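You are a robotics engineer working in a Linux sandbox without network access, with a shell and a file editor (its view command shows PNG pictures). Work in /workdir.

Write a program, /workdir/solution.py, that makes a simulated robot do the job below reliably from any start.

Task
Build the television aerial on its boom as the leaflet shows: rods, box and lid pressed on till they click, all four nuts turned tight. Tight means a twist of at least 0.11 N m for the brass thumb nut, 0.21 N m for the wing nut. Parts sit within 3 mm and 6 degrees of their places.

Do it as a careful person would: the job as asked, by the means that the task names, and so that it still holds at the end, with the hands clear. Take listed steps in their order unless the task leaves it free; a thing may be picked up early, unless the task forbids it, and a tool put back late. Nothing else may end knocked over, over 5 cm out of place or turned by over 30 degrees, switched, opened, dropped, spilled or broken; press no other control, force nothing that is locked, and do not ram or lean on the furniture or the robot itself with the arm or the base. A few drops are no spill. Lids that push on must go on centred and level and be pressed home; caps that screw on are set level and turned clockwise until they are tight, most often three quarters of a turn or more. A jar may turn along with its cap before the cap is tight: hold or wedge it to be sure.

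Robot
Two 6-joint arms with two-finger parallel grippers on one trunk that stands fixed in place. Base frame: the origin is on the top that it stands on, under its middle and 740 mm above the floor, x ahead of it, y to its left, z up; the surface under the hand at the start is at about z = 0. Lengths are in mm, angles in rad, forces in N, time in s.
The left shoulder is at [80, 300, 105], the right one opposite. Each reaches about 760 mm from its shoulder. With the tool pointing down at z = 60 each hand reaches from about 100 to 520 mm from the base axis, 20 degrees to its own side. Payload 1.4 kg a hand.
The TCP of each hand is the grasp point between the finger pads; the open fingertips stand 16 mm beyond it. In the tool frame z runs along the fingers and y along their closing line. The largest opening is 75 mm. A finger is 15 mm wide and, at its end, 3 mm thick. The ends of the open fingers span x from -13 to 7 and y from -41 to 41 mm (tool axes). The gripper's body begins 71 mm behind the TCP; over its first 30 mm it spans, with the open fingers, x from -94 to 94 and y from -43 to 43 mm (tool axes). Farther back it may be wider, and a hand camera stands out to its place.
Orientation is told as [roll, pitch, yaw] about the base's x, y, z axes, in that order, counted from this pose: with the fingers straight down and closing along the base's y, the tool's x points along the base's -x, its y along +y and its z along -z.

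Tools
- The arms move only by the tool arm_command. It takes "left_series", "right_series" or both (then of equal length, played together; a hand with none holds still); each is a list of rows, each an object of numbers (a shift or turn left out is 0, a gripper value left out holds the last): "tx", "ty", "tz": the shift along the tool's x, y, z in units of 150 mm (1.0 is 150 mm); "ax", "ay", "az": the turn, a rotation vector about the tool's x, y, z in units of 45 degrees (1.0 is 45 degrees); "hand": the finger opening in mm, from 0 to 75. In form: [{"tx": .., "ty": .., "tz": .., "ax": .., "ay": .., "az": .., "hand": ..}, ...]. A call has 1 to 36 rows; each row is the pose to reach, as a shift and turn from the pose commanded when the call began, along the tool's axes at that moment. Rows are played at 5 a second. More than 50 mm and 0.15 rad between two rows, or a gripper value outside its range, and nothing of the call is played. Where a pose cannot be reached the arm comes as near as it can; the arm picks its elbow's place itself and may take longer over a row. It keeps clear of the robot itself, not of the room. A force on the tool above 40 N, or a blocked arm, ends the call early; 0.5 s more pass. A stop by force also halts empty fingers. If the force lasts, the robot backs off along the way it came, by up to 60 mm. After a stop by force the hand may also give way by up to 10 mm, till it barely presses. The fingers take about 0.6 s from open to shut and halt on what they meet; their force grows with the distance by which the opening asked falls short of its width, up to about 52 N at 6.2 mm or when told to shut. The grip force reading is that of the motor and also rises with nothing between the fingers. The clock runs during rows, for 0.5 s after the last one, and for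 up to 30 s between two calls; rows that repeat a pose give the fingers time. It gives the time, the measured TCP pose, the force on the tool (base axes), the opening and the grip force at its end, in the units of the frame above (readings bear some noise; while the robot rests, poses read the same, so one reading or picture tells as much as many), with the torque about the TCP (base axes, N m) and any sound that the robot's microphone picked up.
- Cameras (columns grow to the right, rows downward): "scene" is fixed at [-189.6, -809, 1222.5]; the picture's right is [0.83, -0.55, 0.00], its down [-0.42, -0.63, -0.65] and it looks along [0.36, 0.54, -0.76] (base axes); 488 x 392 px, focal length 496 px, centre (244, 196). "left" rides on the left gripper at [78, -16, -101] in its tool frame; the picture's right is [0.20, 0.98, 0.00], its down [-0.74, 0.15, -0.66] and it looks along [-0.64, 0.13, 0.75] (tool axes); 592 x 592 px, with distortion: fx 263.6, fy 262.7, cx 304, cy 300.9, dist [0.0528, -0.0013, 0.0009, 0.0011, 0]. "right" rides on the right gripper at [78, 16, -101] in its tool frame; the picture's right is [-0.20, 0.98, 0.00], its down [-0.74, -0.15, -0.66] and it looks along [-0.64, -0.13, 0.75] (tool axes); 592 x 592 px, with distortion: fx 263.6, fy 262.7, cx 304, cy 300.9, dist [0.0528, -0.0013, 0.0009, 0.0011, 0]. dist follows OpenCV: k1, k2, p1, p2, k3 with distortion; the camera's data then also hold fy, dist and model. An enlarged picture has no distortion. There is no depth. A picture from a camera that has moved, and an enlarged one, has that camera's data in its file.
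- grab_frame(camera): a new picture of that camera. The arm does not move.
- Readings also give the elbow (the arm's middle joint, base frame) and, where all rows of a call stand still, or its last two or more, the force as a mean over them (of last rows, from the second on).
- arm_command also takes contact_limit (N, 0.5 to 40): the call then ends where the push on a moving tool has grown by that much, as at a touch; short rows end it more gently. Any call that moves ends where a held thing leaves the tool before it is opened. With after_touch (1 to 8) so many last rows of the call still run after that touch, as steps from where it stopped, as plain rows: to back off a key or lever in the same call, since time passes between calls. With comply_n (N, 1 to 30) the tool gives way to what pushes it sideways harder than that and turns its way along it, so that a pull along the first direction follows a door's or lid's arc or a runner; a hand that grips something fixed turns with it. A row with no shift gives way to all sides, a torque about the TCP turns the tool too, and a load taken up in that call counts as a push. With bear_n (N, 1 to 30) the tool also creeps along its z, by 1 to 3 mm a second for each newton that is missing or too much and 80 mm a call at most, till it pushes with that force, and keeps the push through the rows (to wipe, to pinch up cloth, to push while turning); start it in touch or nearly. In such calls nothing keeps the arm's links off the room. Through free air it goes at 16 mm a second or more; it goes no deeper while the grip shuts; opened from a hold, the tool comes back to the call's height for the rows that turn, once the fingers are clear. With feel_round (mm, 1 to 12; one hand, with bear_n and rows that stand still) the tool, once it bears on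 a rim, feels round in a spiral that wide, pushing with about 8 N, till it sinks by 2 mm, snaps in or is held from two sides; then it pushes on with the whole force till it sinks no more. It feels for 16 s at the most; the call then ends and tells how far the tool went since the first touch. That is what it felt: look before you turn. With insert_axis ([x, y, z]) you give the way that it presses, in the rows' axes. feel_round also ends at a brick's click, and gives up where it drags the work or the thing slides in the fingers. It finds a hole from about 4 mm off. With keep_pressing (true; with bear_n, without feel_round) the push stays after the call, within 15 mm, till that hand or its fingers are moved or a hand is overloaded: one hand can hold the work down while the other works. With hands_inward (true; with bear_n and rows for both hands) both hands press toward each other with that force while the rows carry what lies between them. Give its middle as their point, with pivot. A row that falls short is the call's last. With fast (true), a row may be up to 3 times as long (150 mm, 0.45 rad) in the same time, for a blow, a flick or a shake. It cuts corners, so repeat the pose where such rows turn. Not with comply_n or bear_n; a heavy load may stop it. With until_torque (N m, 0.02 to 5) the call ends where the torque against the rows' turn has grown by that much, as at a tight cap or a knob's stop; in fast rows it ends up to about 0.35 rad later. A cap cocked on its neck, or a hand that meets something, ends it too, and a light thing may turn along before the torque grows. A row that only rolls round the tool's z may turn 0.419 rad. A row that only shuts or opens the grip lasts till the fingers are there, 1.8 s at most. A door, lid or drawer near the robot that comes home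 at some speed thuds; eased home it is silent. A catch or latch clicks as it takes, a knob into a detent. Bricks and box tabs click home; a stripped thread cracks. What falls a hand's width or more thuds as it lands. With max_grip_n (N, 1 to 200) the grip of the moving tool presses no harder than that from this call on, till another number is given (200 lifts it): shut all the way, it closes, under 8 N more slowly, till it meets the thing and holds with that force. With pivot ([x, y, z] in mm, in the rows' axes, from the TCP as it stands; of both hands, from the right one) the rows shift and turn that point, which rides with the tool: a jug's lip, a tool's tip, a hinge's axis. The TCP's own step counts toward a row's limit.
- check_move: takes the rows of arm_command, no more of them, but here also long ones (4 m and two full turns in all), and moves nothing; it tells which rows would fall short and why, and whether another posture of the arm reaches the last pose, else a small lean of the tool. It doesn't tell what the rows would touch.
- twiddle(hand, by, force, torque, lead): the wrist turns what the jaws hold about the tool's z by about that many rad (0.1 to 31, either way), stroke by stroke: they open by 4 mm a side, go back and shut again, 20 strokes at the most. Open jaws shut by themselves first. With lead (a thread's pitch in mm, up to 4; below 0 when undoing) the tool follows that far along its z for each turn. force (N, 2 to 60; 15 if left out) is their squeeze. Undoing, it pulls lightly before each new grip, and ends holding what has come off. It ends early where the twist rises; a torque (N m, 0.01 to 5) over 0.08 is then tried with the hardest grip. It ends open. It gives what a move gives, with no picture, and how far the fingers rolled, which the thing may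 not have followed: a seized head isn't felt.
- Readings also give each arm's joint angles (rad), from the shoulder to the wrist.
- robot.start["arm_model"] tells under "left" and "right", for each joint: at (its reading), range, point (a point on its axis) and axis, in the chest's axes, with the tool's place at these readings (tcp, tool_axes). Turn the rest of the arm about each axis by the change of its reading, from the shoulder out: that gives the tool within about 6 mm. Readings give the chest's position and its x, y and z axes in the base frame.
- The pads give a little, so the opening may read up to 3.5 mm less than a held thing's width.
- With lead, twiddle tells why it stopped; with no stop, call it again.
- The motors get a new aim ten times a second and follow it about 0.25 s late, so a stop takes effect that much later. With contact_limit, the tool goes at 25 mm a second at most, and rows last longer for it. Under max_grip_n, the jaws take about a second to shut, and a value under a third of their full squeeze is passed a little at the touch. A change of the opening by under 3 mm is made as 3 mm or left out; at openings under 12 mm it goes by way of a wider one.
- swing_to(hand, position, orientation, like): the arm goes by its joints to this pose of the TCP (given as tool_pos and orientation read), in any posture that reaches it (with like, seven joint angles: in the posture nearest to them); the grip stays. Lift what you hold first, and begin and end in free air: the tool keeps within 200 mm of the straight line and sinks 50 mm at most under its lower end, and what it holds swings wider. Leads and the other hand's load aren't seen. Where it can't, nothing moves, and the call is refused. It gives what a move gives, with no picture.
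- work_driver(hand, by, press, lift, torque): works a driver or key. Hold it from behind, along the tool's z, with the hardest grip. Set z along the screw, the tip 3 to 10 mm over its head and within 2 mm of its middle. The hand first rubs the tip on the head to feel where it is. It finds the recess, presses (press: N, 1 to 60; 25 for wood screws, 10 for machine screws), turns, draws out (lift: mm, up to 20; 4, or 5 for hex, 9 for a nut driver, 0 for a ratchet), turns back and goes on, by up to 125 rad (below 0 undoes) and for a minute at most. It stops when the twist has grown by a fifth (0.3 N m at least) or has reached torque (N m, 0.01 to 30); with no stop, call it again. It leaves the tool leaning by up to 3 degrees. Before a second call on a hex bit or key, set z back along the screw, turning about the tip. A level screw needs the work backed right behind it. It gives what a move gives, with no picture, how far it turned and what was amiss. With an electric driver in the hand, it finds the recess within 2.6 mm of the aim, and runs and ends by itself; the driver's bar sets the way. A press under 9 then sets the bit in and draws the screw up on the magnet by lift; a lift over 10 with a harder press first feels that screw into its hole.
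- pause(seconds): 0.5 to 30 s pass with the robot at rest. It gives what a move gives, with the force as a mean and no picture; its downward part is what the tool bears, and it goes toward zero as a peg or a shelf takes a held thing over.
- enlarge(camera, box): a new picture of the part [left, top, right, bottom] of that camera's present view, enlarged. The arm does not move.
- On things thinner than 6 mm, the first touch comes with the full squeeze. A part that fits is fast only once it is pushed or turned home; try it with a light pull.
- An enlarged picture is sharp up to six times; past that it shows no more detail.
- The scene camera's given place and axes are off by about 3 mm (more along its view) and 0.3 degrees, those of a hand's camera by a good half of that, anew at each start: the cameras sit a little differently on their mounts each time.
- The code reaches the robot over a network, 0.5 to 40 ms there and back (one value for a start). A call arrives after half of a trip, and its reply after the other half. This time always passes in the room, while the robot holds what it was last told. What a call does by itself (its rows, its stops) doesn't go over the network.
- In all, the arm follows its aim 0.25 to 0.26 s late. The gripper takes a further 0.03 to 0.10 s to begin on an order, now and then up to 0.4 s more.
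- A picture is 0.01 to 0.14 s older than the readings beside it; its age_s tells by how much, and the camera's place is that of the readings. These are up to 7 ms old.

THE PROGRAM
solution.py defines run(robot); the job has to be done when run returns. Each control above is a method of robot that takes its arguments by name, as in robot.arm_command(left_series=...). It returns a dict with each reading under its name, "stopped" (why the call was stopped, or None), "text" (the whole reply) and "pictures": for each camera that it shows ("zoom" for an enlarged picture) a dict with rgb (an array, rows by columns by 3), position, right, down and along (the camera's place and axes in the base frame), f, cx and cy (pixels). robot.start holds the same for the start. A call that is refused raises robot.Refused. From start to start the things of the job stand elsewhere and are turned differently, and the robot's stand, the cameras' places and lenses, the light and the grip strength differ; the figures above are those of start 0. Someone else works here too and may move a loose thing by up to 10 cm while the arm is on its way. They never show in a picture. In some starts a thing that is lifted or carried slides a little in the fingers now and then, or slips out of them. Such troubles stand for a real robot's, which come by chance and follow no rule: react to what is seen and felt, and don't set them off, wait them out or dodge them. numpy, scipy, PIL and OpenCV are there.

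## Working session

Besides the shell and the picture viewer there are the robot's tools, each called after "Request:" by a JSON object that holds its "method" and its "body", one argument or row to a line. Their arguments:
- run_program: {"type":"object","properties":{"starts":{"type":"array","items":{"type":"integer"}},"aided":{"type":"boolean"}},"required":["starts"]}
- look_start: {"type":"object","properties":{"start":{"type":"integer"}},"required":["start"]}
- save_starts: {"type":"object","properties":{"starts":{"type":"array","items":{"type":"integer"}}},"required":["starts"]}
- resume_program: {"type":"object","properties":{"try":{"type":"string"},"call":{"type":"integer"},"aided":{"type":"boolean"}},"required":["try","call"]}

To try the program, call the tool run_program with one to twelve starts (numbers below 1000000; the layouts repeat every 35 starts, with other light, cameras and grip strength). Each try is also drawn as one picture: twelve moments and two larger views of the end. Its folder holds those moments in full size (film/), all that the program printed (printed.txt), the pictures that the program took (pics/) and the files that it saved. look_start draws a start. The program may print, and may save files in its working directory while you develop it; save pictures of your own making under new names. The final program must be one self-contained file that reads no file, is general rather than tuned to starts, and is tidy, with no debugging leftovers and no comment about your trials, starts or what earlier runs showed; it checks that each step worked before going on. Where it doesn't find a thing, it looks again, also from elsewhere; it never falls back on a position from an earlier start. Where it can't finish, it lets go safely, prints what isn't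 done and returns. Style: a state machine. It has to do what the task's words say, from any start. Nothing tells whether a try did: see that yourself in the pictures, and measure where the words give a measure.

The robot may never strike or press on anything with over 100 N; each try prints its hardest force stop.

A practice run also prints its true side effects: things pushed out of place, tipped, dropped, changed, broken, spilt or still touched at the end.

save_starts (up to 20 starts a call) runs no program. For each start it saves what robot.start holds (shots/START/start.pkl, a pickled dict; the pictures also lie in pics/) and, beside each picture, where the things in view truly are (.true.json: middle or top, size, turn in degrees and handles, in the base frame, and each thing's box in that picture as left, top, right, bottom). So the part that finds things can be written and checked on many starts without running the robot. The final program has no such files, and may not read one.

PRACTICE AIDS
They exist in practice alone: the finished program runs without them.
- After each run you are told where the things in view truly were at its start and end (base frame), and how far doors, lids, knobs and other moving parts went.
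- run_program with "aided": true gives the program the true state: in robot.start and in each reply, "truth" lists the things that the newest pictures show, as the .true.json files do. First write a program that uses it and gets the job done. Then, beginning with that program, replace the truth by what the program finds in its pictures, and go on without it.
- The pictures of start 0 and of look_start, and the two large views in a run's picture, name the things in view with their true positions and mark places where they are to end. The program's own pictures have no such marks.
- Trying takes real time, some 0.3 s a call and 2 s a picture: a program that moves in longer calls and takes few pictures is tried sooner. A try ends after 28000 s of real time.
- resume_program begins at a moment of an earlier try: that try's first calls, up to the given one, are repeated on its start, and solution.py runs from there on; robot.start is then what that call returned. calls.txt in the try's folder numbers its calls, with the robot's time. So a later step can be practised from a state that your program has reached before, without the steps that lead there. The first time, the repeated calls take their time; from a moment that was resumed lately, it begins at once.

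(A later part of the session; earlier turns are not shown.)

View /workdir/v/a.jpg

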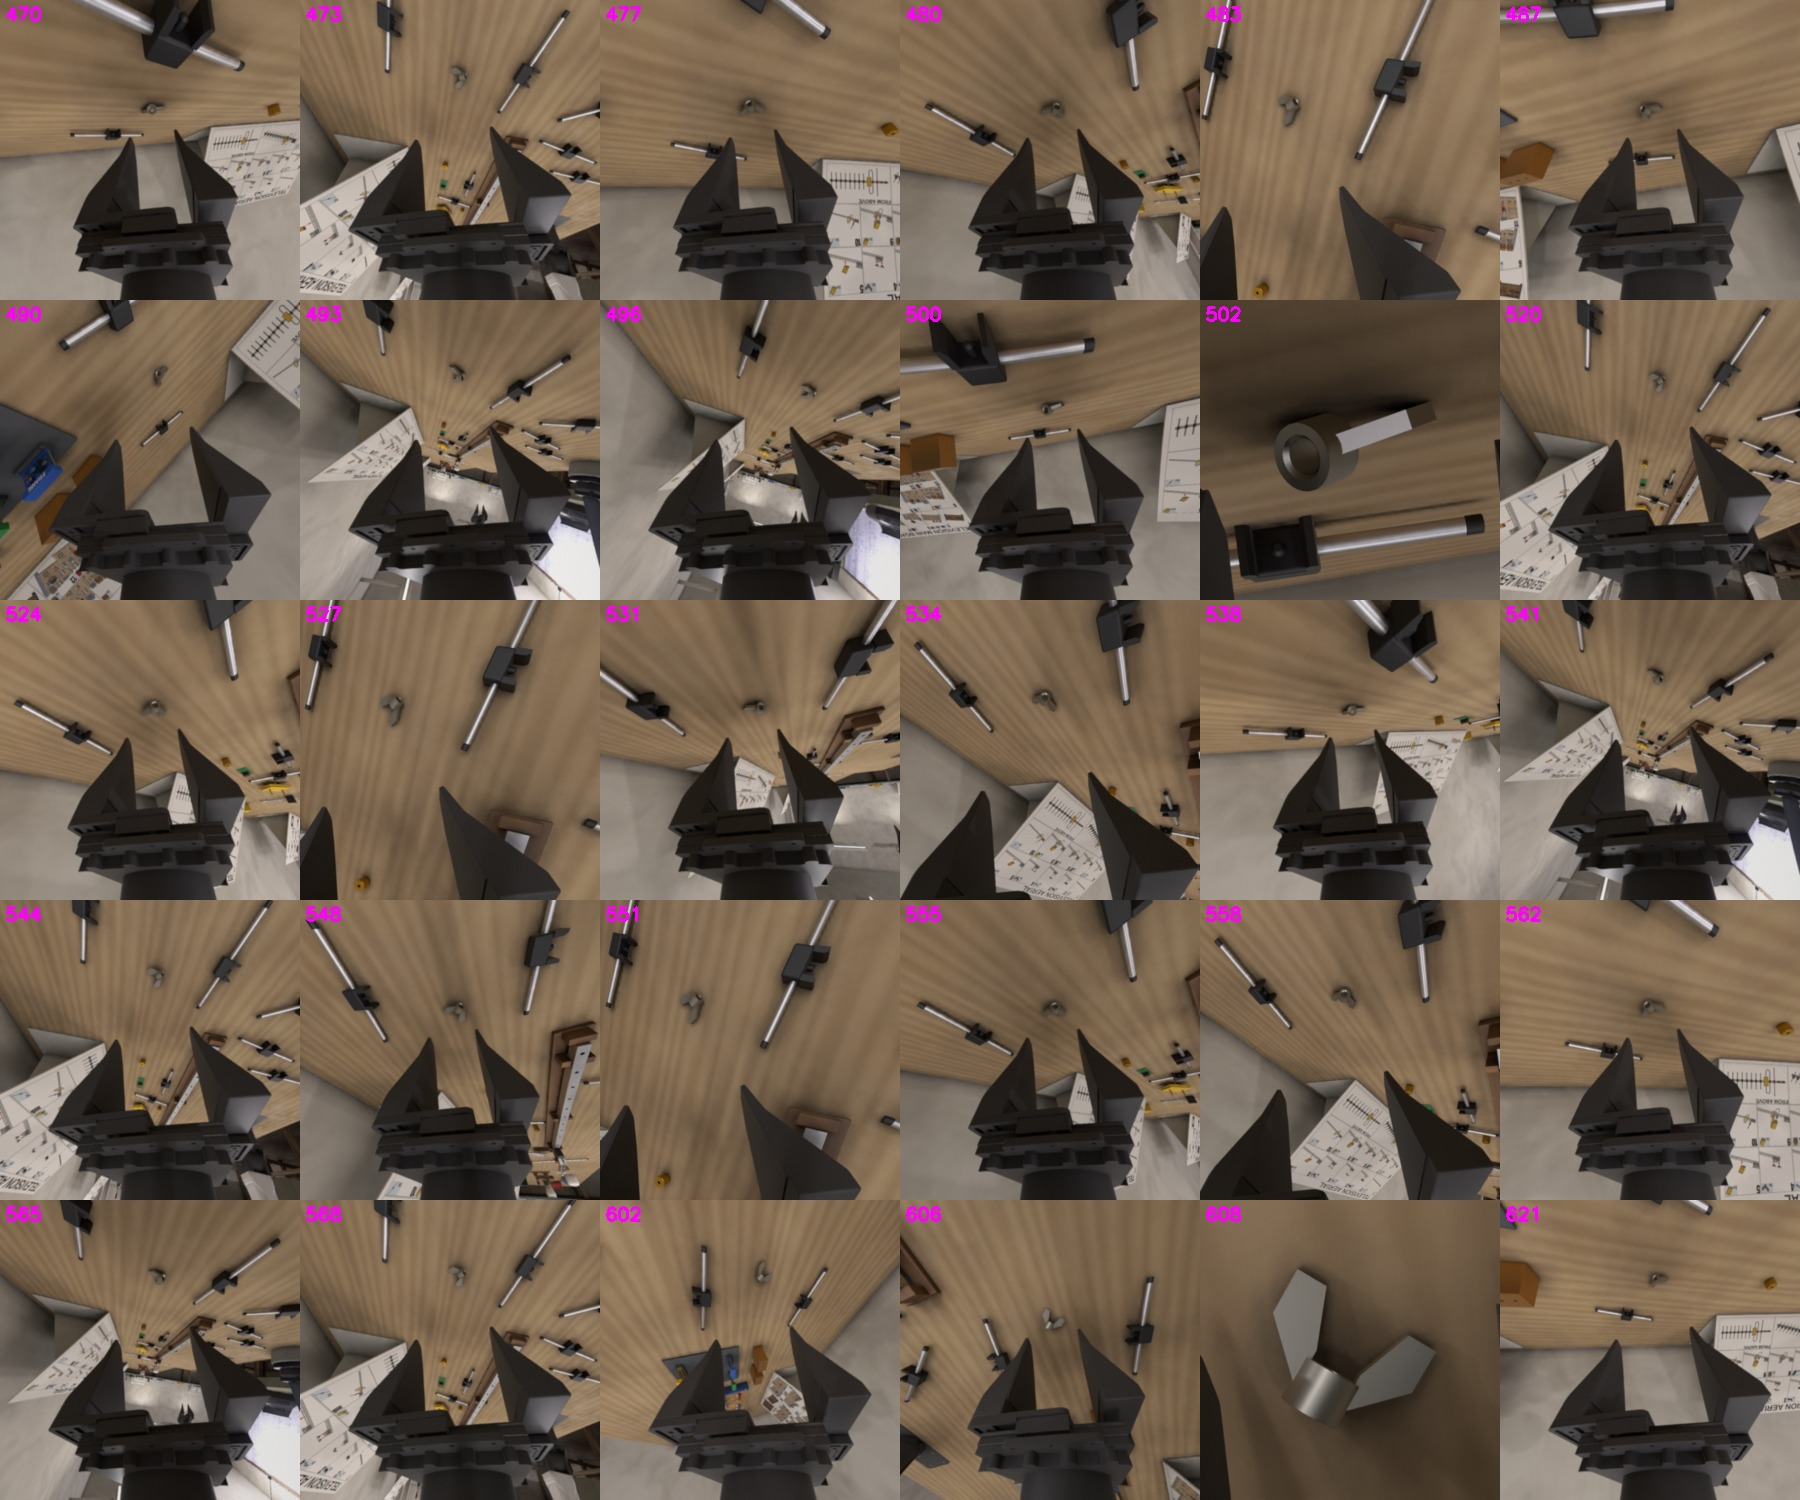

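```bash
cd /workdir; md5sum solution.py; wc -l src/*.py; ls; ls dev | head -150 | tr '\n' ' '
```

```text
72625cec6b3618c934315e1a0e7c27e9  solution.py
   231 src/a_geom.py
   157 src/b_shapes.py
   278 src/c_vision.py
   327 src/d_arm.py
   156 src/e_room.py
    99 src/f_calib.py
   244 src/g_parts.py
   310 src/h_cell.py
   443 src/i_grasp.py
   232 src/j_hands.py
   177 src/k_mount.py
   117 src/l_screw.py
   292 src/z_job.py
  3063 total
dev
pics
runs
shots
solution.py
src
src_bak1
src_bak10
src_bak11
src_bak2
src_bak3
src_bak4
src_bak5
src_bak6
src_bak7
src_bak8
src_bak9
start0
summary.py
v
base.py build.py cal035.pkl cal037.pkl dbg.py e1.py ed.py env.py jam.py kin.py l.sh lint.py m1.py m10.py m11.py m12.py m2.py m3.py m4.py m5.py m6.py m7.py m8.py m9.py m_survey.py mbody.py mbody2.py ml.py mosaic.py mp.py mq.py mr.py mu.py pfit.py picks.py pn.py sh.py shapes0.py stats.py t1.py t10.py t100.py t101.py t102.py t103.py t104.py t105.py t106.py t107.py t11.py t12.py t13.py t14.py t15.py t16.py t17.py t18.py t19.py t2.py t20.py t21.py t22.py t23.py t24.py t25.py t26.py t27.py t28.py t29.py t3.py t30.py t31.py t32.py t33.py t34.py t35.py t36.py t37.py t4.py t40.py t41.py t42.py t43.py t44.py t45.py t46.py t47.py t48.py t49.py t5.py t50.py t51.py t52.py t53.py t54.py t6.py t60.py t61.py t62.py t63.py t64.py t65.py t66.py t67.py t68.py t69.py t7.py t70.py t71.py t72.py t73.py t74.py t75.py t76.py t77.py t78.py t79.py t8.py t80.py t81.py t82.py t83.py t84.py t85.py t86.py t87.py t88.py t89.py t9.py t90.py t91.py t92.py t93.py t94.py t95.py t96.py t97.py t98.py t99.py tr.sh vw.py wrap.py 
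```

```bash
cd /workdir; cat src/z_job.py
```

```text
# ---------------------------------------------------------------------------
# The job, as a state machine
# ---------------------------------------------------------------------------

class Job:
    """Each state is a method that returns the next state, or None at the end."""
    SETBACKS, MOVES, SEARCHES = 10, 24, 9    # allowed for one seat

    def __init__(self, robot):
        self.cell, self.seats = Hands(robot), seats()
        self.seat = self.part = self.planner = self.hold = self.load = self.fitter = self.place = None
        self.aside = False                   # the part is only to be moved out of the way
        self.at_seat = False                 # the part has been brought over its seat
        self.lost = {}                       # for each kind, where a part has gone missing
        self.hideouts = []                   # the places of the parts that may hide it, the likeliest first
        self.setbacks = self.moves = self.searches = 0

    def run(self, state):
        while state:
            try:
                state = state()
            except (Trouble, ValueError) as trouble:    # numpy raises the latter where a fit has no solution
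                print(f"{state.__name__}: {trouble}")
                self.setbacks += 1
                state = self.after_trouble(state)

    def after_trouble(self, state):
        if state == self.finish:
            return self.report if self.setbacks > self.SETBACKS + 6 else self.finish
        if self.setbacks > self.SETBACKS:
            return self.finish
        if state in (self.approach, self.pick, self.push):
            self.cell.failed_holds.append(self.hold.tool)
        if state == self.put_down and self.place is not None:
            self.cell.shunned_places.append(self.place)
        if state in (self.set_up, self.calibrate):
            return self.set_up
        return state if state == self.survey else self.recover

    # Getting to know the room

    def set_up(self):
        self.cell.look_out(swing=(0.0, 0.4, -0.4)[self.setbacks % 3])
        self.cell.confirm_boom()
        return self.calibrate

    def calibrate(self):
        self.cell.calibrate()
        return self.survey

    def survey(self):
        cell = self.cell
        for place in cell.tiles():
            cell.scan(place)
        for part in cell.doubtful()[:8]:
            cell.look_again(part)
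        cell.surveyed = True
        return self.choose

    def search(self):
        """Look for the part that is wanted next: where it is likeliest first, then all over the table."""
        cell, kind = self.cell, self.seat.kind
        cell.sought, self.searches = kind, self.searches + 1
        alike = [part for part in cell.loose() if part.kind.colour == kind.colour and self.searches in (2, 3)]
        looks = [functools.partial(cell.scan, place, (240, 300, 400)) for place in 3 * self.hideouts[:1]]
        looks += [functools.partial(cell.look_again, part) for part in cell.doubtful() + alike]
        for look in looks + [functools.partial(cell.scan, place) for place in cell.tiles()]:
            look()
            if any(part.kind is kind for part in cell.loose()):
                return self.choose
        return self.search if self.searches < 2 else self.uncover if self.searches < self.SEARCHES else self.finish

    def uncover(self):
        """The wanted part may lie behind another or lean on it, so set aside the nearest to where it went missing."""
        cell = self.cell
        lost = self.lost.get(self.seat.kind, cell.boom[:3, 3])
        self.hideouts = self.hideouts or sorted((part.core for part in cell.loose()), key=lambda p: norm(p - lost))
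        while self.hideouts:
            cell.shunned_places = [pose(point) for point in circle(self.hideouts[0], Z, 50, 6)]
            for part in [part for part in cell.loose() if norm(part.core - self.hideouts[0]) < 25]:
                if self.seat_for(part) and self.plan(part, self.seat_for(part)):
                    self.aside = True
                    return self.approach
            del self.hideouts[0]
        return self.search if self.searches < 3 else self.finish

    def look_round(self):
        """Look for a part round the place where it was last known to be."""
        cell, part = self.cell, self.part
        cell.forget(part)
        for offset in ((0, 0, 0), (0, 0, 0), (90, 0, 0), (-90, 0, 0), (0, 100, 0), (0, -100, 0)):
            if cell.missing(part.kind) > 0:
                cell.scan(part.core + offset, (260, 320, 400))
        if cell.missing(part.kind) > 0:
            self.lost.setdefault(part.kind, part.core)
        return self.choose

    # Bringing a part to its seat

    def choose(self):
        cell = self.cell
        waiting = [seat for seat in self.seats if not seat.done]
        self.moves += 1
        if not waiting or self.moves > self.MOVES:
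            return self.finish
        self.seat, self.at_seat = waiting[0], False
        if self.seat.part:
            return self.check_seat
        fitting = [part for part in cell.loose() if part.kind is self.seat.kind]
        if not fitting:
            return self.search
        fitting.sort(key=lambda part: (part is not self.part, part.score < 0.6,
                                       norm(part.core - self.seat.pose(cell.boom)[:3, 3])))
        in_the_way = cell.lying_at(self.seat) if self.moves < self.MOVES / 2 else []
        for part in in_the_way + fitting + cell.neighbours(fitting[0])[:3] * (self.moves > 2):
            seat = self.seat_for(part)
            if seat and self.plan(part, seat):
                self.aside = seat is not self.seat or any(other is not part for other in in_the_way)
                return self.approach
        self.part = fitting[0]
        return self.look_round

    def seat_for(self, part):
        return next((seat for seat in self.seats if seat.kind is part.kind and not seat.done), None)

    def plan(self, part, seat):
        """Find a hold that begins a chain to the seat, or a way to push the part.  Returns whether there is one."""
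        underside = part.kind.underside(part.pose)
        part.pose = shift(0, 0, -underside * (underside < 4.5)) @ part.pose
        self.part, self.planner = part, Planner(self.cell, part, seat)
        cost, self.hold = self.planner.first_hold()
        if cost > 5.5:
            askew = apart(part.pose, part.kind.settled(part.pose))[1] > 0.3
            gain = 0.2 if self.hold or self.moves < 6 and not askew else -0.4
            self.hold = (Pusher(self.cell, part, beneath=False).find(gain) or self.hold
                         or Pusher(self.cell, part, beneath=True).find(gain))
        return self.hold is not None

    def approach(self):
        if self.cell.approach(self.part, self.hold):
            return self.pick if self.hold.grasp else self.push
        return self.choose if self.part in self.cell.parts else self.look_round

    def push(self):
        self.cell.push(self.part, self.hold)
        return self.look_round

    def pick(self):
        self.load = load = self.cell.close_on(self.part, self.hold)
        load.lift(30)
        load.check(load.squared())
        if load.cocked:
            self.cell.failed_holds.append(self.hold.tool)
            return self.put_back
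        self.fitter = Fitter(self.cell, load, self.seat)
        return self.fit if load.grasp.mounts and not self.aside and self.fitter.can_reach() else self.put_down

    def put_down(self):
        load = self.load
        for _ in range(3):
            self.place = self.planner.destination(load.arm, load.G, load.width, load.opening)
            if self.place is not None and self.cell.bring_over(load, self.place):
                self.cell.set_down(load, self.place)
                self.load = None
                if self.moves > self.MOVES / 4:
                    self.cell.shunned_places.append(self.place)
                return self.choose
            self.planner = Planner(self.cell, self.part, self.planner.seat)
        self.cell.failed_holds.append(self.hold.tool)
        return self.put_back

    def put_back(self):
        self.cell.put_back(self.load)
        self.load = None
        return self.look_round

    def fit(self):
        self.at_seat = True
        self.fitter.hover()
        if not self.fitter.can_reach():
            raise Trouble(f"the {self.part.kind.name} has slid too far in the hand")
        self.fitter.enter()
        return {"rests": self.release, "clicks": self.press, "screws": self.screw}[self.seat.fixing]

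    def press(self):
        self.fitter.press()
        if not self.fitter.clicked:
            raise Trouble(f"the {self.part.kind.name} has not clicked")
        return self.release

    def release(self):
        load, self.load = self.load, None
        self.seat.part, load.part.mounted, load.opening = load.part, True, self.fitter.opening
        self.cell.let_go(load, 45 * Z)
        return self.check_seat

    def screw(self):
        """Turn tight the nut that is in the hand, or the one that has been left on its stud."""
        seat, load, self.load = self.seat, self.load, None
        seat.part, self.part.held, self.part.mounted = self.part, False, True
        winder = Winder(self.cell, self.fitter.arm, seat)
        if load is None:
            winder.come_down()
        winder.run_down()
        seat.fixed, seat.part.pose = True, winder.nut
        winder.arm.grip(winder.opening)
        winder.arm.withdraw(45 * Z)
        return self.check_seat

    def check_seat(self):
        """See how the part lies on its seat, now that it has been let go."""
        cell, seat, part = self.cell, self.seat, self.part
        place = seat.pose(cell.boom)
        found = cell.find_at_seat(cell.active, seat, part.pose) if seat.part and cell.active else None
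        for _ in range(2):
            if found is None:
                found = cell.find_at_seat(cell.face(place[:3, 3], (190, 240, 300)), seat, part.pose)
        if seat.fixing == "clicks":
            seat.fixed = self.fitter.clicked
        off = carry(np.eye(4) if found is None else found, seat.key) - seat.key
        on_line = found is not None and norm(off[:2]) < 3 and found[2, 2] > math.cos(8 * DEG)
        if seat.fixed or on_line and seat.fixing == "rests" and off[2] < 3:
            turned = on_line and seat.fixing == "screws"
            part.pose = place @ level(found) @ shift(*-level(found)[:3, 3]) if turned else place
            return self.tick_off
        if found is not None:
            part.pose = place @ found
        if on_line and seat.fixing == "screws" and off[2] < seat.entry - 2:
            return self.screw
        seat.part, part.mounted = None, False
        return self.look_round if found is None else self.choose

    def tick_off(self):
        self.seat.part, self.part.mounted, self.seat.done = self.part, True, True
        self.setbacks = self.moves = self.searches = 0
        self.hideouts, self.cell.sought = [], None
        self.cell.failed_holds, self.cell.misfits, self.cell.shunned_places = [], [], []
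        if all(seat.done for seat in self.seats if seat.kind is self.part.kind):
            for part in self.cell.loose():
                if part.kind is self.part.kind:
                    part.kind, part.pose, part.score = UNKNOWN, shift(*part.core[:2], 0), 0.0
        return self.choose

    # Setbacks, and the end

    def recover(self):
        """Get the hand into free air, and find out where the part has got to."""
        load, arm = self.load, self.cell.active
        if load and load.part.held:
            arm.grip(0)
            load.part.pose = arm.pose @ inv(load.G)
            if not load.gone:
                return self.recover_load
            load.part.held = False
        self.load = None
        if arm:
            self.cell.back_off(arm)
        if self.part is None or self.seat.done:
            return self.choose
        near_seat = norm((self.part.core - self.seat.pose(self.cell.boom)[:3, 3])[:2]) < 45
        return self.check_seat if self.at_seat and near_seat or self.seat.part else self.look_round

    def recover_load(self):
        load = self.load
        if self.at_seat and self.seat.fixing == "clicks" and self.fitter.clicked:
            return self.release
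        load.lift()
        try:
            load.check()
        except Trouble:
            return self.put_back
        self.at_seat, self.planner = False, Planner(self.cell, self.part, self.planner.seat)
        return self.put_down if self.setbacks < self.SETBACKS - 2 else self.put_back

    def finish(self):
        cell, load, self.load = self.cell, self.load, None
        if load and load.part.held and not load.gone:
            load.lift()
            cell.put_back(load)
        if cell.active:
            cell.back_off(cell.active)
            cell.park()
        return self.report

    def report(self):
        waiting = [seat.kind.name for seat in self.seats if not seat.done]
        print("Not done: " + ", ".join(waiting) if waiting else "The aerial is built.")


def run(robot):
    job = Job(robot)
    job.run(job.set_up)
```

```bash
cd /workdir; cat src/j_hands.py
```

```text
# ---------------------------------------------------------------------------
# Taking parts up, setting them down and pushing them
# ---------------------------------------------------------------------------

GRIP = 30.0                                  # N


class Load:
    """A part in a hand.  G is the tool's pose in the part's frame."""

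    def __init__(self, cell, part, hold):
        self.cell, self.part, self.kind, self.arm, self.grasp = cell, part, part.kind, hold.arm, hold.grasp
        self.opening, self.G = hold.opening, inv(part.pose) @ hold.arm.pose
        self.origin, self.width = hold.arm.pose, hold.arm.opening + 1

    @property
    def points(self):
        return carry(inv(self.G), self.kind.skin)

    @property
    def gone(self):
        return self.arm.opening < min(2.0, self.width - 2)

    def hand(self):
        return gripper(round(self.arm.opening + 1)), self.arm.pose

    def moved(self, stopped):
        self.part.pose = self.arm.pose @ inv(self.G)
        if stopped or self.gone:
            raise Trouble(f"a move with the {self.kind.name} was stopped: {stopped or 'it is gone'}")

    def move(self, T, **options):
        self.moved(self.arm.glide(T, **options))

    def lift(self, least=0.0):
        """Raise the part straight up, until it is above whatever is under it."""
        rise = max(least, 10 - self.cell.obstacles(self.arm).tight.clearance(self.points, self.arm.pose))
        if rise > 0:
            self.moved(self.arm.withdraw(min(rise, 70) * Z))

    def carry_to(self, T):
        q, margin = self.arm.solve(T)
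        if margin < 0:
            raise NoWay("a pose is out of reach")
        self.cell.travel(self.arm, q, self.points)
        self.moved(None)

    def squared(self):
        """G, with the gripped faces flat on the pads and midway between them."""
        own = min((inv(twin @ self.grasp.pose) @ self.G for twin in self.kind.twins),
                  key=lambda M: norm(rotvec(M[:3, :3])))
        pinch = (0, 0, TIP - 4)
        M = pose(pinch) @ turn(unit(cross(Y, own[1, :3])), angle_between(Y, own[1, :3])) @ pose(np.negative(pinch))
        return self.G @ M @ shift(0, -(own @ M)[1, 3], 0)

    @property
    def cocked(self):
        """Whether the fingers hold the part by its corners."""
        return apart(self.G, self.squared())[1] > 4.5 * DEG and self.width > self.grasp.width + 3

    def examine(self, view, starts, slide_mm, turn_deg):
        """Find how the part sits in the hand.  Returns whether it shows there."""
        axes = self.arm.pose[:3, :3]
        doubt = np.linalg.inv(trust((slide_mm, 0.6, slide_mm), (2, turn_deg, 2), axes))
        fits = []
        for G in starts:
            expected = self.arm.pose @ inv(G)
            about = lever(expected[:3, 3] - carry(self.arm.pose, (0, 0, TIP - 4)))
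            fits.append(seek(self.kind.shape, expected, view, about @ doubt @ about.T, [self.hand()], 300))
        found = max(fits, key=lambda f: f.score)
        if found.score > 0.5:
            self.part.pose, self.G = found.pose, inv(found.pose) @ self.arm.pose
        return found.score > 0.5

    def check(self, *guesses):
        """Look how the part sits in the hand: it may have slid or swung there."""
        if self.examine(self.arm.look(self.close_up(), 1.3), [*guesses, self.G], 2.0, 5.0):
            return
        pinch = shift(0, 0, TIP - 4)
        swings = [self.squared() @ pinch @ turn(Y, angle * DEG) @ inv(pinch)
                  for angle in (0, 15, -15, 32, -32, 55, -55)]
        if not self.examine(self.arm.look(self.close_up(), 1.7), swings, 4.0, 8.0):
            raise Trouble(f"the {self.kind.name} does not show in the hand")

    def close_up(self):
        """Points round what the camera needs to see of the part."""
        points = self.points[np.linalg.norm(self.points - (0, 0, TIP), axis=1) < 55]
        return carry(self.arm.pose, points)


class Hands(Cell):
    def approach(self, part, hold):
        """Bring the hand near a part and look.  Returns whether the part still lies as it did."""
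        arm, before = hold.arm, part.pose
        self.travel(arm, arm.solve(hold.hover)[0], hand=hold.opening)
        view = arm.look()
        found = refind(part, view, self.blockers(arm), self.floor(part.core))
        if found.score > 0.55:
            hold.follow(part, found.pose)
        else:
            self.forget(part)
        self.notice(arm, view, without=part)
        moved, reachable = gap(before, part.pose), arm.solve(hold.tool)[1] > -0.01
        if part not in self.parts or not reachable:
            self.failed_holds.append(hold.tool)
        return part in self.parts and reachable and norm(moved[:2]) < 8 and norm(moved[3:]) < 0.2

    def close_on(self, part, hold):
        """Go the last way to a part and shut the fingers on it.  Returns the load."""
        arm = hold.arm
        stopped = arm.glide(hold.tool @ shift(0, 0, -14), step_mm=20)
        near = carry(part.pose, part.kind.skin)
        view = arm.look(near[np.linalg.norm(near - hold.tool[:3, 3], axis=1) < 60], 1.35)
        about = lever(part.pose[:3, 3] - hold.tool[:3, 3])
        doubt = about @ np.linalg.inv(trust(2, (0.6, 0.6, 2))) @ about.T
        found = seek(part.kind.shape, part.pose, view, doubt, self.blockers(arm))
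        if found.score > 0.6:
            hold.follow(part, found.pose)
        elif found.score < 0.3 and found.seen > 60:
            raise Trouble(f"the {part.kind.name} is no longer under the hand")
        goal = shift(0, 0, -0.3 * arm.height_doubt) @ hold.tool
        stopped = stopped or arm.glide(goal, step_mm=5)
        arm.settle(goal)
        if stopped or apart(arm.pose, goal)[0] > 3.5 + arm.height_doubt:
            raise Trouble(f"the fingers met something at the {part.kind.name}")
        arm.grip(0, max_grip_n=GRIP)
        load = Load(self, part, hold)
        if not hold.grasp.width - 4 < load.width < 2 * span(part.kind, load.G, 3) + 3:
            raise Trouble(f"the fingers did not shut on the {part.kind.name}")
        part.held = True
        return load

    def bring_over(self, load, P):
        """Carry the load to above a place.  Returns whether the place is still free, and the part sits as it did."""
        arm, before = load.arm, load.G
        load.carry_to(shift(0, 0, 30) @ P @ load.G)
        load.check()
        self.notice(arm, arm.look())
        distance, angle = apart(before, load.G)
        return distance < 3 and angle < 0.1 and self.obstacles(arm).tight.clearance(load.kind.skin, P) > -0.5

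    def set_down(self, load, P):
        arm, T = load.arm, P @ load.G
        near = shift(0, 0, 8) @ T
        way = np.r_[line_between(arm.pose, near, 15), line_between(near, shift(0, 0, -1) @ T, 3)]
        load.moved(arm.follow(arm.solve(way)[0]))
        self.let_go(load, -HOVER * T[:3, 2])
        load.part.pose = load.kind.settled(P)

    def put_back(self, load):
        """Lower the load where it was taken up until it touches, however it sits in the hand."""
        arm = load.arm
        if apart(arm.pose, load.origin)[0] > 45:
            load.carry_to(shift(0, 0, 35) @ load.origin)
        arm.glide(shift(0, 0, 1.5) @ load.origin, step_mm=4, contact_limit=14)
        load.part.pose = arm.pose @ inv(load.G)
        self.let_go(load, -HOVER * arm.pose[:3, 2])

    def let_go(self, load, way):
        load.arm.grip(max(load.opening, min(load.arm.opening + 8, 75)))
        load.part.held = False
        load.arm.withdraw(way)

    def back_off(self, arm):
        """Open the fingers a little and draw the hand out, along itself or upward."""
        if arm.hand == 0:
            arm.grip(min(arm.opening + 14, 75))
        for way in (-35 * arm.pose[:3, 2], 35 * Z, 20 * Z):
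            if self.obstacles(arm).far_clearance(arm.q, arm.pose, arm.opening) < 20:
                arm.withdraw(way)

    def push(self, part, hold):
        """Set the shut fingers down beside a part, and move them along, bearing down lightly."""
        for way, force in ((hold.off, 0), (0 * Z, 0), (0 * Z, 2), (hold.way, 2)):
            if hold.arm.glide(pose(way) @ hold.tool, step_mm=6, push=-force * Z):
                raise Trouble(f"the fingers met something as they pushed the {part.kind.name}")
        part.pose = pose(hold.way) @ part.pose
        hold.arm.withdraw(1.3 * hold.off - 4 * unit(hold.way))

    def find_boom_at(self, seat, view, boom, doubt, hidden_by, guide=None):
        """The boom's pose as it shows round a seat, or None.  It is told by all that is on it, or by one part."""
        shape, others = self.assembly(seat.part)
        place = np.eye(4)
        if guide:
            others = [part for part in self.parts if part.mounted and part.kind is not guide]
            shape = guide.shape
            place = next(inv(self.boom) @ part.pose for part in self.parts if part.mounted and part.kind is guide)
            hidden_by = hidden_by + [(BOOM, boom)]
        hidden_by = hidden_by + [(part.kind.shape, boom @ inv(self.boom) @ part.pose) for part in others]
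        about = lever((boom @ place - seat.pose(boom))[:3, 3])
        found = seek(shape, boom @ place, view, about @ np.linalg.inv(doubt) @ about.T, hidden_by)
        return found.pose @ inv(place) if found.score > 0.45 else None

    def find_at_seat(self, arm, seat, T):
        """Look for a part on its seat or on the way to it, where it was last known to have the pose T.

        Returns its pose in the seat's frame, or None."""
        kind, place = seat.kind, seat.pose(self.boom)
        view = arm.look(carry(place, slab((-55, 55), (-60, 60), 10)), 1.0)
        blockers = self.blockers(arm, seat.part)
        boom = self.find_boom_at(seat, view, self.boom, trust(2.5, 0.6), [blockers[0], (kind.shape, place)])
        place = place if boom is None else seat.pose(boom)
        yaw = math.atan2(*(inv(place) @ T)[1::-1, 0])
        yaws = (yaw + np.array([0, 30, -30, 60, -60, 90]) * DEG if kind is WING_NUT else [0.0])
        seated, on_its_way = ((0,), trust(1.2, (2, 2, 6))), ((seat.stop + 3, seat.entry, seat.entry / 2), trust(3, 6))
        for heights, doubt in (seated, on_its_way):
            starts = [place @ shift(0, 0, height) @ turn(Z, a) for height in heights for a in yaws]
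            fits = [seek(kind.shape, start, view, np.linalg.inv(doubt), blockers, 250) for start in starts]
            found = max(fits, key=lambda f: f.score)
            if found.score > 0.55:
                return inv(place) @ found.pose
        return None


def refind(part, view, blockers, floor):
    """Fit a part that has been seen before and may lie a little off.  A rod looks much alike from all its sides."""
    def best_near(T):
        slid = slide(kind.shape, [T], view, 6 + 1.5 * view.height_doubt, blockers)
        starts = [T] + slid + [kind.dropped(T, view, floor) for T in slid]
        return max((fit_lying(kind, T, view, blockers, floor, 3.0, 300, 0.62) for T in starts),
                   key=lambda found: found.score)

    kind = part.kind
    first = best_near(part.pose)
    if first.score > 0.72 or kind not in (ROD, REFLECTOR):
        return first
    rolled = [first.pose @ pose(kind.core) @ turn(X, angle * DEG) @ pose(-kind.core) for angle in (90, 180, 270)]
    others = [best_near(kind.dropped(T, view, floor)) for T in rolled]
    return max([first] + [found for found in others if found.score > max(first.score + 0.08, 0.7)],
               key=lambda found: found.score)
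```

```bash
cd /workdir; cat src/g_parts.py
```

```text
# ---------------------------------------------------------------------------
# The kinds of parts, and telling them in a picture
# ---------------------------------------------------------------------------

DENSITY = {"metal": 2.7, "steel": 7.8, "brass": 8.5}


class Kind:
    """core: height of the middle of its bulk; spread: how far from there it is still thick;
    spins: in how many equal steps it can be turned about its z and be the same;
    rock: from how great a tilt it falls back to standing upright, with room to spare;
    perches: sides on which it may be found lying, but which it is not to be set down on."""

    def __init__(self, name, shape, count, colour, core, spread, spins=2, rock=7, perches=()):
        self.name, self.shape, self.count, self.colour, self.rock = name, shape, count, colour, rock * DEG
        self.core, self.spread = core * Z, spread
        self.twins = [turn(Z, 2 * math.pi * k / spins) for k in range(spins)]
        self.skin, self.fine_skin = shape.skin(4), shape.skin(1.5)
        masses = [piece.volume * DENSITY.get(piece.tone, 1.2) for piece in shape.pieces]
        self.balance = np.average([piece.points.mean(0) for piece in shape.pieces], 0, masses)
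        self.steady_rests = self.find_rests()
        self.rests = self.steady_rests + [self.rest_on(unit(down)) for down in perches]

    def rest_on(self, down):
        """The pose in which this side of the part lies on a table, with its core over the origin."""
        T = pose(R=rot(X * math.pi if down[2] > 0.9999 else unit(cross(down, -Z)) * angle_between(down, -Z)))
        return shift(*-carry(T, self.core)[:2], -self.underside(T)) @ T

    def find_rests(self):
        """The poses in which the part stays lying."""
        points, rests, downs = self.shape.points, [], []
        planes = np.unique(ConvexHull(points).equations.round(3), axis=0)
        for *down, offset in planes[np.argsort(planes[:, 2])]:
            down = unit(down)
            T = self.rest_on(down)
            P, balance = carry(T, points), carry(T, self.balance)
            foot = P[P[:, 2] < 0.15, :2] - balance[:2]
            steady = cv2.pointPolygonTest(cv2.convexHull(foot.astype(np.float32)), (0, 0), True)
            if steady > 0.1 * balance[2] and all(angle_between(down, d) > 0.2 for d in downs):
                downs += [twin[:3, :3] @ down for twin in self.twins]
                rests.append(T)
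        return rests

    def leeway(self, rest, axis):
        """How far the part can be tilted from a rest about this axis and still fall back, with some room to spare."""
        P, balance = carry(rest, self.shape.points), carry(rest, self.balance)
        return 0.7 * math.atan2(((P[P[:, 2] < 0.15] - balance) @ cross(axis, Z)).max(), balance[2])

    def underside(self, T):
        """The height of the part's lowest point."""
        return carry(T, self.shape.points)[:, 2].min()

    def dropped(self, T, view, floor):
        """The pose of rest on the floor that looks most like T in the view."""
        rest = self.settled(T, floor)
        core = carry(rest, self.core)
        return pose(view.ground(view.project(carry(T, self.core)), core[2]) - core) @ rest

    def settled(self, T, floor=0.0):
        """The pose of rest on the floor that is nearest to T."""
        twin, rest = max(itertools.product(self.twins, self.rests),
                         key=lambda pair: (T @ pair[0])[2, :3] @ pair[1][2, :3])
        M = (T @ twin)[:3, :3] @ rest[:3, :3].T
        yaw = math.atan2(M[1, 0] - M[0, 1], M[0, 0] + M[1, 1])
        return shift(*carry(T, self.core)[:2], floor) @ turn(Z, yaw) @ rest @ inv(twin)


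ROD = Kind("rod", rod_shape(63.5, "black"), 8, "grey", 5, 14)
REFLECTOR = Kind("reflector", rod_shape(114.5, "red"), 1, "red", 5, 14)
BLOCK = Kind("clamp block", block_shape(), 1, "grey", 11, 30)
STRAP = Kind("strap", strap_shape(), 1, "grey", 6, 32)
WING_NUT = Kind("wing nut", wing_nut_shape(), 2, "grey", 9, 15, rock=25, perches=[(0.27, -1, 0), (-0.27, -1, 0)])
THUMB_NUT = Kind("thumb nut", thumb_nut_shape(), 2, "yellow", 8.5, 9, spins=20)
BASE = Kind("box base", base_shape(), 1, "yellow", 5, 25)
DIPOLE = Kind("dipole", dipole_shape(), 1, "grey", 14, 14, spins=1, perches=[-Z])
BOARD = Kind("board", board_shape(), 1, "green", 3, 22)
LID = Kind("lid", lid_shape(), 1, "yellow", 17.5, 25)
UNKNOWN = Kind("unknown thing", Shape(tube((0, 0, 0), (0, 0, 30), 15, "black")), 0, "any", 8, 0, spins=20)
KINDS = (BLOCK, STRAP, WING_NUT, BASE, DIPOLE, BOARD, THUMB_NUT, LID, REFLECTOR, ROD)


@dataclass(eq=False)
class Part:
    kind: Kind
    pose: np.ndarray
    score: float = 0.0
    detail: float = 0.0     # pixels to a millimetre, when it was last seen
    held: bool = False
    mounted: bool = False

    @property
    def core(self):
        return carry(self.pose, self.kind.core)


@dataclass
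class Spot:
    """A patch of a picture that is not bare table, round its thickest point."""
    middle: np.ndarray
    pixels: np.ndarray
    thickness: float        # mm
    colour: str
    place: np.ndarray


def disc(radius):
    return cv2.getStructuringElement(cv2.MORPH_ELLIPSE, (2 * max(1, round(radius)) + 1,) * 2)


def find_spots(view, ignored, wooden):
    """The patches that differ from the table and are thicker than a rod's tube, the thickest first.

    Where the wooden step shows, only a patch's colour counts."""
    samples = view.colour[::8, ::8][ignored[::8, ::8] == 0]
    if len(samples) < 100:
        return []
    off = view.colour - np.median(samples, axis=0)
    pixel = view.over_table(lambda P: carry(inv(view.pose), P)[..., 2] / view.f[0])
    odd = (view.sharpness > 0.04) | (np.abs(off[..., 2]) > 0.14) | (np.abs(off[..., 1]) > 0.16)
    odd &= (wooden == 0) | (np.abs(off[..., 1] - 0.1) > 0.17) | (off[..., 2] > 0.2)
    odd = cv2.morphologyEx(odd.astype(np.uint8), cv2.MORPH_CLOSE, disc(2))
    gaps = cv2.connectedComponents(1 - odd, connectivity=4)[1]
    odd = (odd | (np.bincount(gaps.ravel(), pixel.ravel() ** 2) < 200)[gaps]) & (ignored == 0)
    thickness = 2 * (cv2.distanceTransform(odd, cv2.DIST_L2, 5) - 2) * pixel
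    labels, spots = cv2.connectedComponents(odd)[1], []
    while thickness.max() > 8:
        row, column = np.unravel_index(np.argmax(thickness), thickness.shape)
        v, u = np.nonzero(labels == labels[row, column])
        away, thick = np.hypot(u - column, v - row) * pixel[row, column], thickness[row, column]
        _, red, yellow = off[v, u][away < thick / 2 + 6].T
        shares = {"red": 2 * np.mean(red > 0.4), "green": np.mean(red < -0.35),
                  "yellow": np.mean(yellow > 0.2), "grey": 0.15}
        spots.append(Spot(np.array([column, row]), np.c_[u, v][away < 26], thick, max(shares, key=shares.get),
                          view.ground((column, row), 9)))
        thickness[v[away < 14 + thick / 2], u[away < 14 + thick / 2]] = 0
    return spots


def fit_lying(kind, T, view, blockers, floor, reach=2.5, count=150, askew=0.0):
    """Fit a part that lies about as T tells.  Let it lean if it touches a blocker, or if it scores under askew."""
    rest, doubt = kind.settled(T, floor), view.height_doubt
    start = shift(0, 0, np.clip((carry(T, kind.core) - carry(rest, kind.core))[2], -2 * doubt, 2 * doubt)) @ rest
    flat = fit(kind.shape, start, [view], trust((8, 8, doubt), (0.7, 0.7, 10)), blockers,
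               np.geomspace(reach, 0.3, 6), rest, count)
    if flat.score > 0.75 or flat.score >= askew and all(shape.distance(carry(inv(place) @ T, kind.skin)).min() > 4
                                                        for shape, place in blockers):
        return flat
    expected = T if kind.underside(T) > floor + 10 or apart(T, rest)[1] > 0.2 else rest
    leaning = fit(kind.shape, T, [view], trust((8, 8, 3 + doubt), 10), blockers,
                  np.geomspace(1.5 * reach, 0.3, 10), expected, count)
    return flat if kind.underside(leaning.pose) < -3 * doubt or leaning.score < flat.score + 0.1 else leaning


def explains(kind, found, view, spot):
    """How well a fitted part accounts for a spot: by its own edges, by covering the spot, and by the spot's edges."""
    u, v = spot.pixels.T
    shown = cv2.dilate(view.cover(solids_of(kind.shape, found.pose)), disc(4))
    drawn = np.zeros(view.size[::-1], np.uint8)
    uv = np.rint(view.project(carry(found.pose, outline(kind.shape, found.pose, view, count=500).points))).astype(int)
    drawn[uv[:, 1], uv[:, 0]] = 1
    edges = np.average(cv2.dilate(drawn, disc(3))[v, u], weights=(view.sharpness[v, u] > 0.045) + 1e-6)
    return (found.score * (0.4 + 0.4 * shown[v, u].mean() + 0.2 * edges) * min(1.0, found.seen / 60)
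            * shown[tuple(spot.middle[::-1])])


def recognise(view, spot, kinds, blockers, floor):
    """The part that is likeliest to be what shows at a spot, or None.  kinds gives each kind's odds."""
    def fitted(kind, T, askew=0.0):
        found = fit_lying(kind, T, view, blockers, floor, askew=askew)
        likely = kinds[kind] * (0.9 if found.pose[2, 2] < -0.5 else 1.0)
        return Part(kind, found.pose, likely * explains(kind, found, view, spot))

    guesses = []
    for kind in kinds:
        for number, rest in enumerate(kind.rests):
            at = shift(*view.ground(spot.middle, floor + carry(rest, kind.core)[2])[:2], floor)
            fine = np.linspace(-15, 15, 3 + int(kind.shape.radius / 7))[:-1] * DEG
            for yaw in np.arange(0, 360 / (min(len(kind.twins), 12) if rest[2, 2] ** 2 > 0.99 else 1), 30) * DEG:
                line = outline(kind.shape, at @ turn(Z, yaw) @ rest, view, count=70)
                if len(line.points) > 20:
                    swept = [sweep(line, at @ turn(Z, yaw + a) @ rest, view, kind.spread, 1.2) for a in fine]
                    guesses.append((*max(swept, key=lambda item: item[0]), kind, number))
    parts, tried = [], []
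    for _, shifted, kind, number in sorted(guesses, key=lambda guess: -guess[0]):
        if tried.count((kind, number)) < 2 and sum(k is kind for k, _ in tried) < 3:
            tried.append((kind, number))
            parts.append(fitted(kind, kind.dropped(swung(view, *shifted), view, floor)))
    parts.sort(key=lambda part: -part.score)
    if parts and 0.3 < parts[0].score < 0.62:
        parts += [part for part in [fitted(part.kind, part.pose, 0.75) for part in parts[:3]] if part.score > 0.65]
    return max(parts, key=lambda part: part.score, default=None)


def recognise_any_way(view, spot, kind, blockers, floor):
    """Fit a part of this kind to a spot, whichever way up: one that has fallen may come to stand on an edge."""
    def standing(T):
        height = carry(T, kind.core)[2] + floor - kind.underside(T)
        return pose(view.ground(view.project(carry(T, kind.core)), height) - carry(T, kind.core)) @ T

    turns = Rotation.random(900, random_state=len(spot.pixels)).as_matrix()
    starts = [standing(pose(spot.place, R) @ pose(-kind.core)) for R in turns]
    parts = []
    for T in slide(kind.shape, starts, view, kind.spread, blockers, 70, keep=20):
        for spreads in (np.geomspace(2.5, 0.6, 6), np.geomspace(1, 0.3, 4)):
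            found = fit(kind.shape, standing(T), [view], trust((8, 8, view.height_doubt), 20), blockers, spreads,
                        count=150)
            T = found.pose
        parts.append(Part(kind, T, explains(kind, found, view, spot)))
    return max(parts, key=lambda part: part.score, default=None)


@dataclass(eq=False)
class Seat:
    """Where a part belongs, and how it is fixed there: "rests", "clicks" or "screws"."""
    kind: Kind
    place: tuple            # from the middle of the boom's top
    fixing: str
    entry: float            # how far above its seat the part first meets what guides it
    stop: float = 0.0       # how far above its seat the part comes to rest before it is fixed
    key: tuple = (0, 0, 0)  # the point of the part that has to be aligned
    narrower: tuple = (0,)  # by how much less than usual the fingers may open to let go, where room is short
    part: Part = None       # once it may no longer be lifted off
    fixed: bool = False     # a click has been heard, or a tight nut's twist has been felt
    done: bool = False

    def pose(self, boom):
        return boom @ shift(0, 0, BOOM_TOP) @ shift(*self.place)


def seats():
    """In the order of the leaflet."""
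    clamp = np.mean(STUDS)
    return [Seat(BLOCK, (0, clamp, 0), "rests", 44),
            Seat(STRAP, (0, clamp, 22), "rests", 22),
            *[Seat(WING_NUT, (0, y, 26), "screws", 18, 6) for y in STUDS],
            Seat(BASE, (0, BOX_HOLE, 0), "clicks", 11, 1),
            Seat(DIPOLE, (0, BOX_HOLE + 35.4, 0.4), "rests", 18, key=(0, -35.4, 8.6)),
            Seat(BOARD, (0, BOX_HOLE, 13.8), "rests", 13.2),
            *[Seat(THUMB_NUT, (x, BOX_HOLE, 15.9), "screws", 11.1, 5.3) for x in TERMINALS],
            Seat(LID, (0, BOX_HOLE, 3), "clicks", 6, 1),
            Seat(REFLECTOR, (0, REFLECTOR_HOLE, 0), "clicks", 11, 1, narrower=(0, 4, 8)),
            *[Seat(ROD, (0, y, 0), "clicks", 11, 1) for y in ROD_HOLES]]
```

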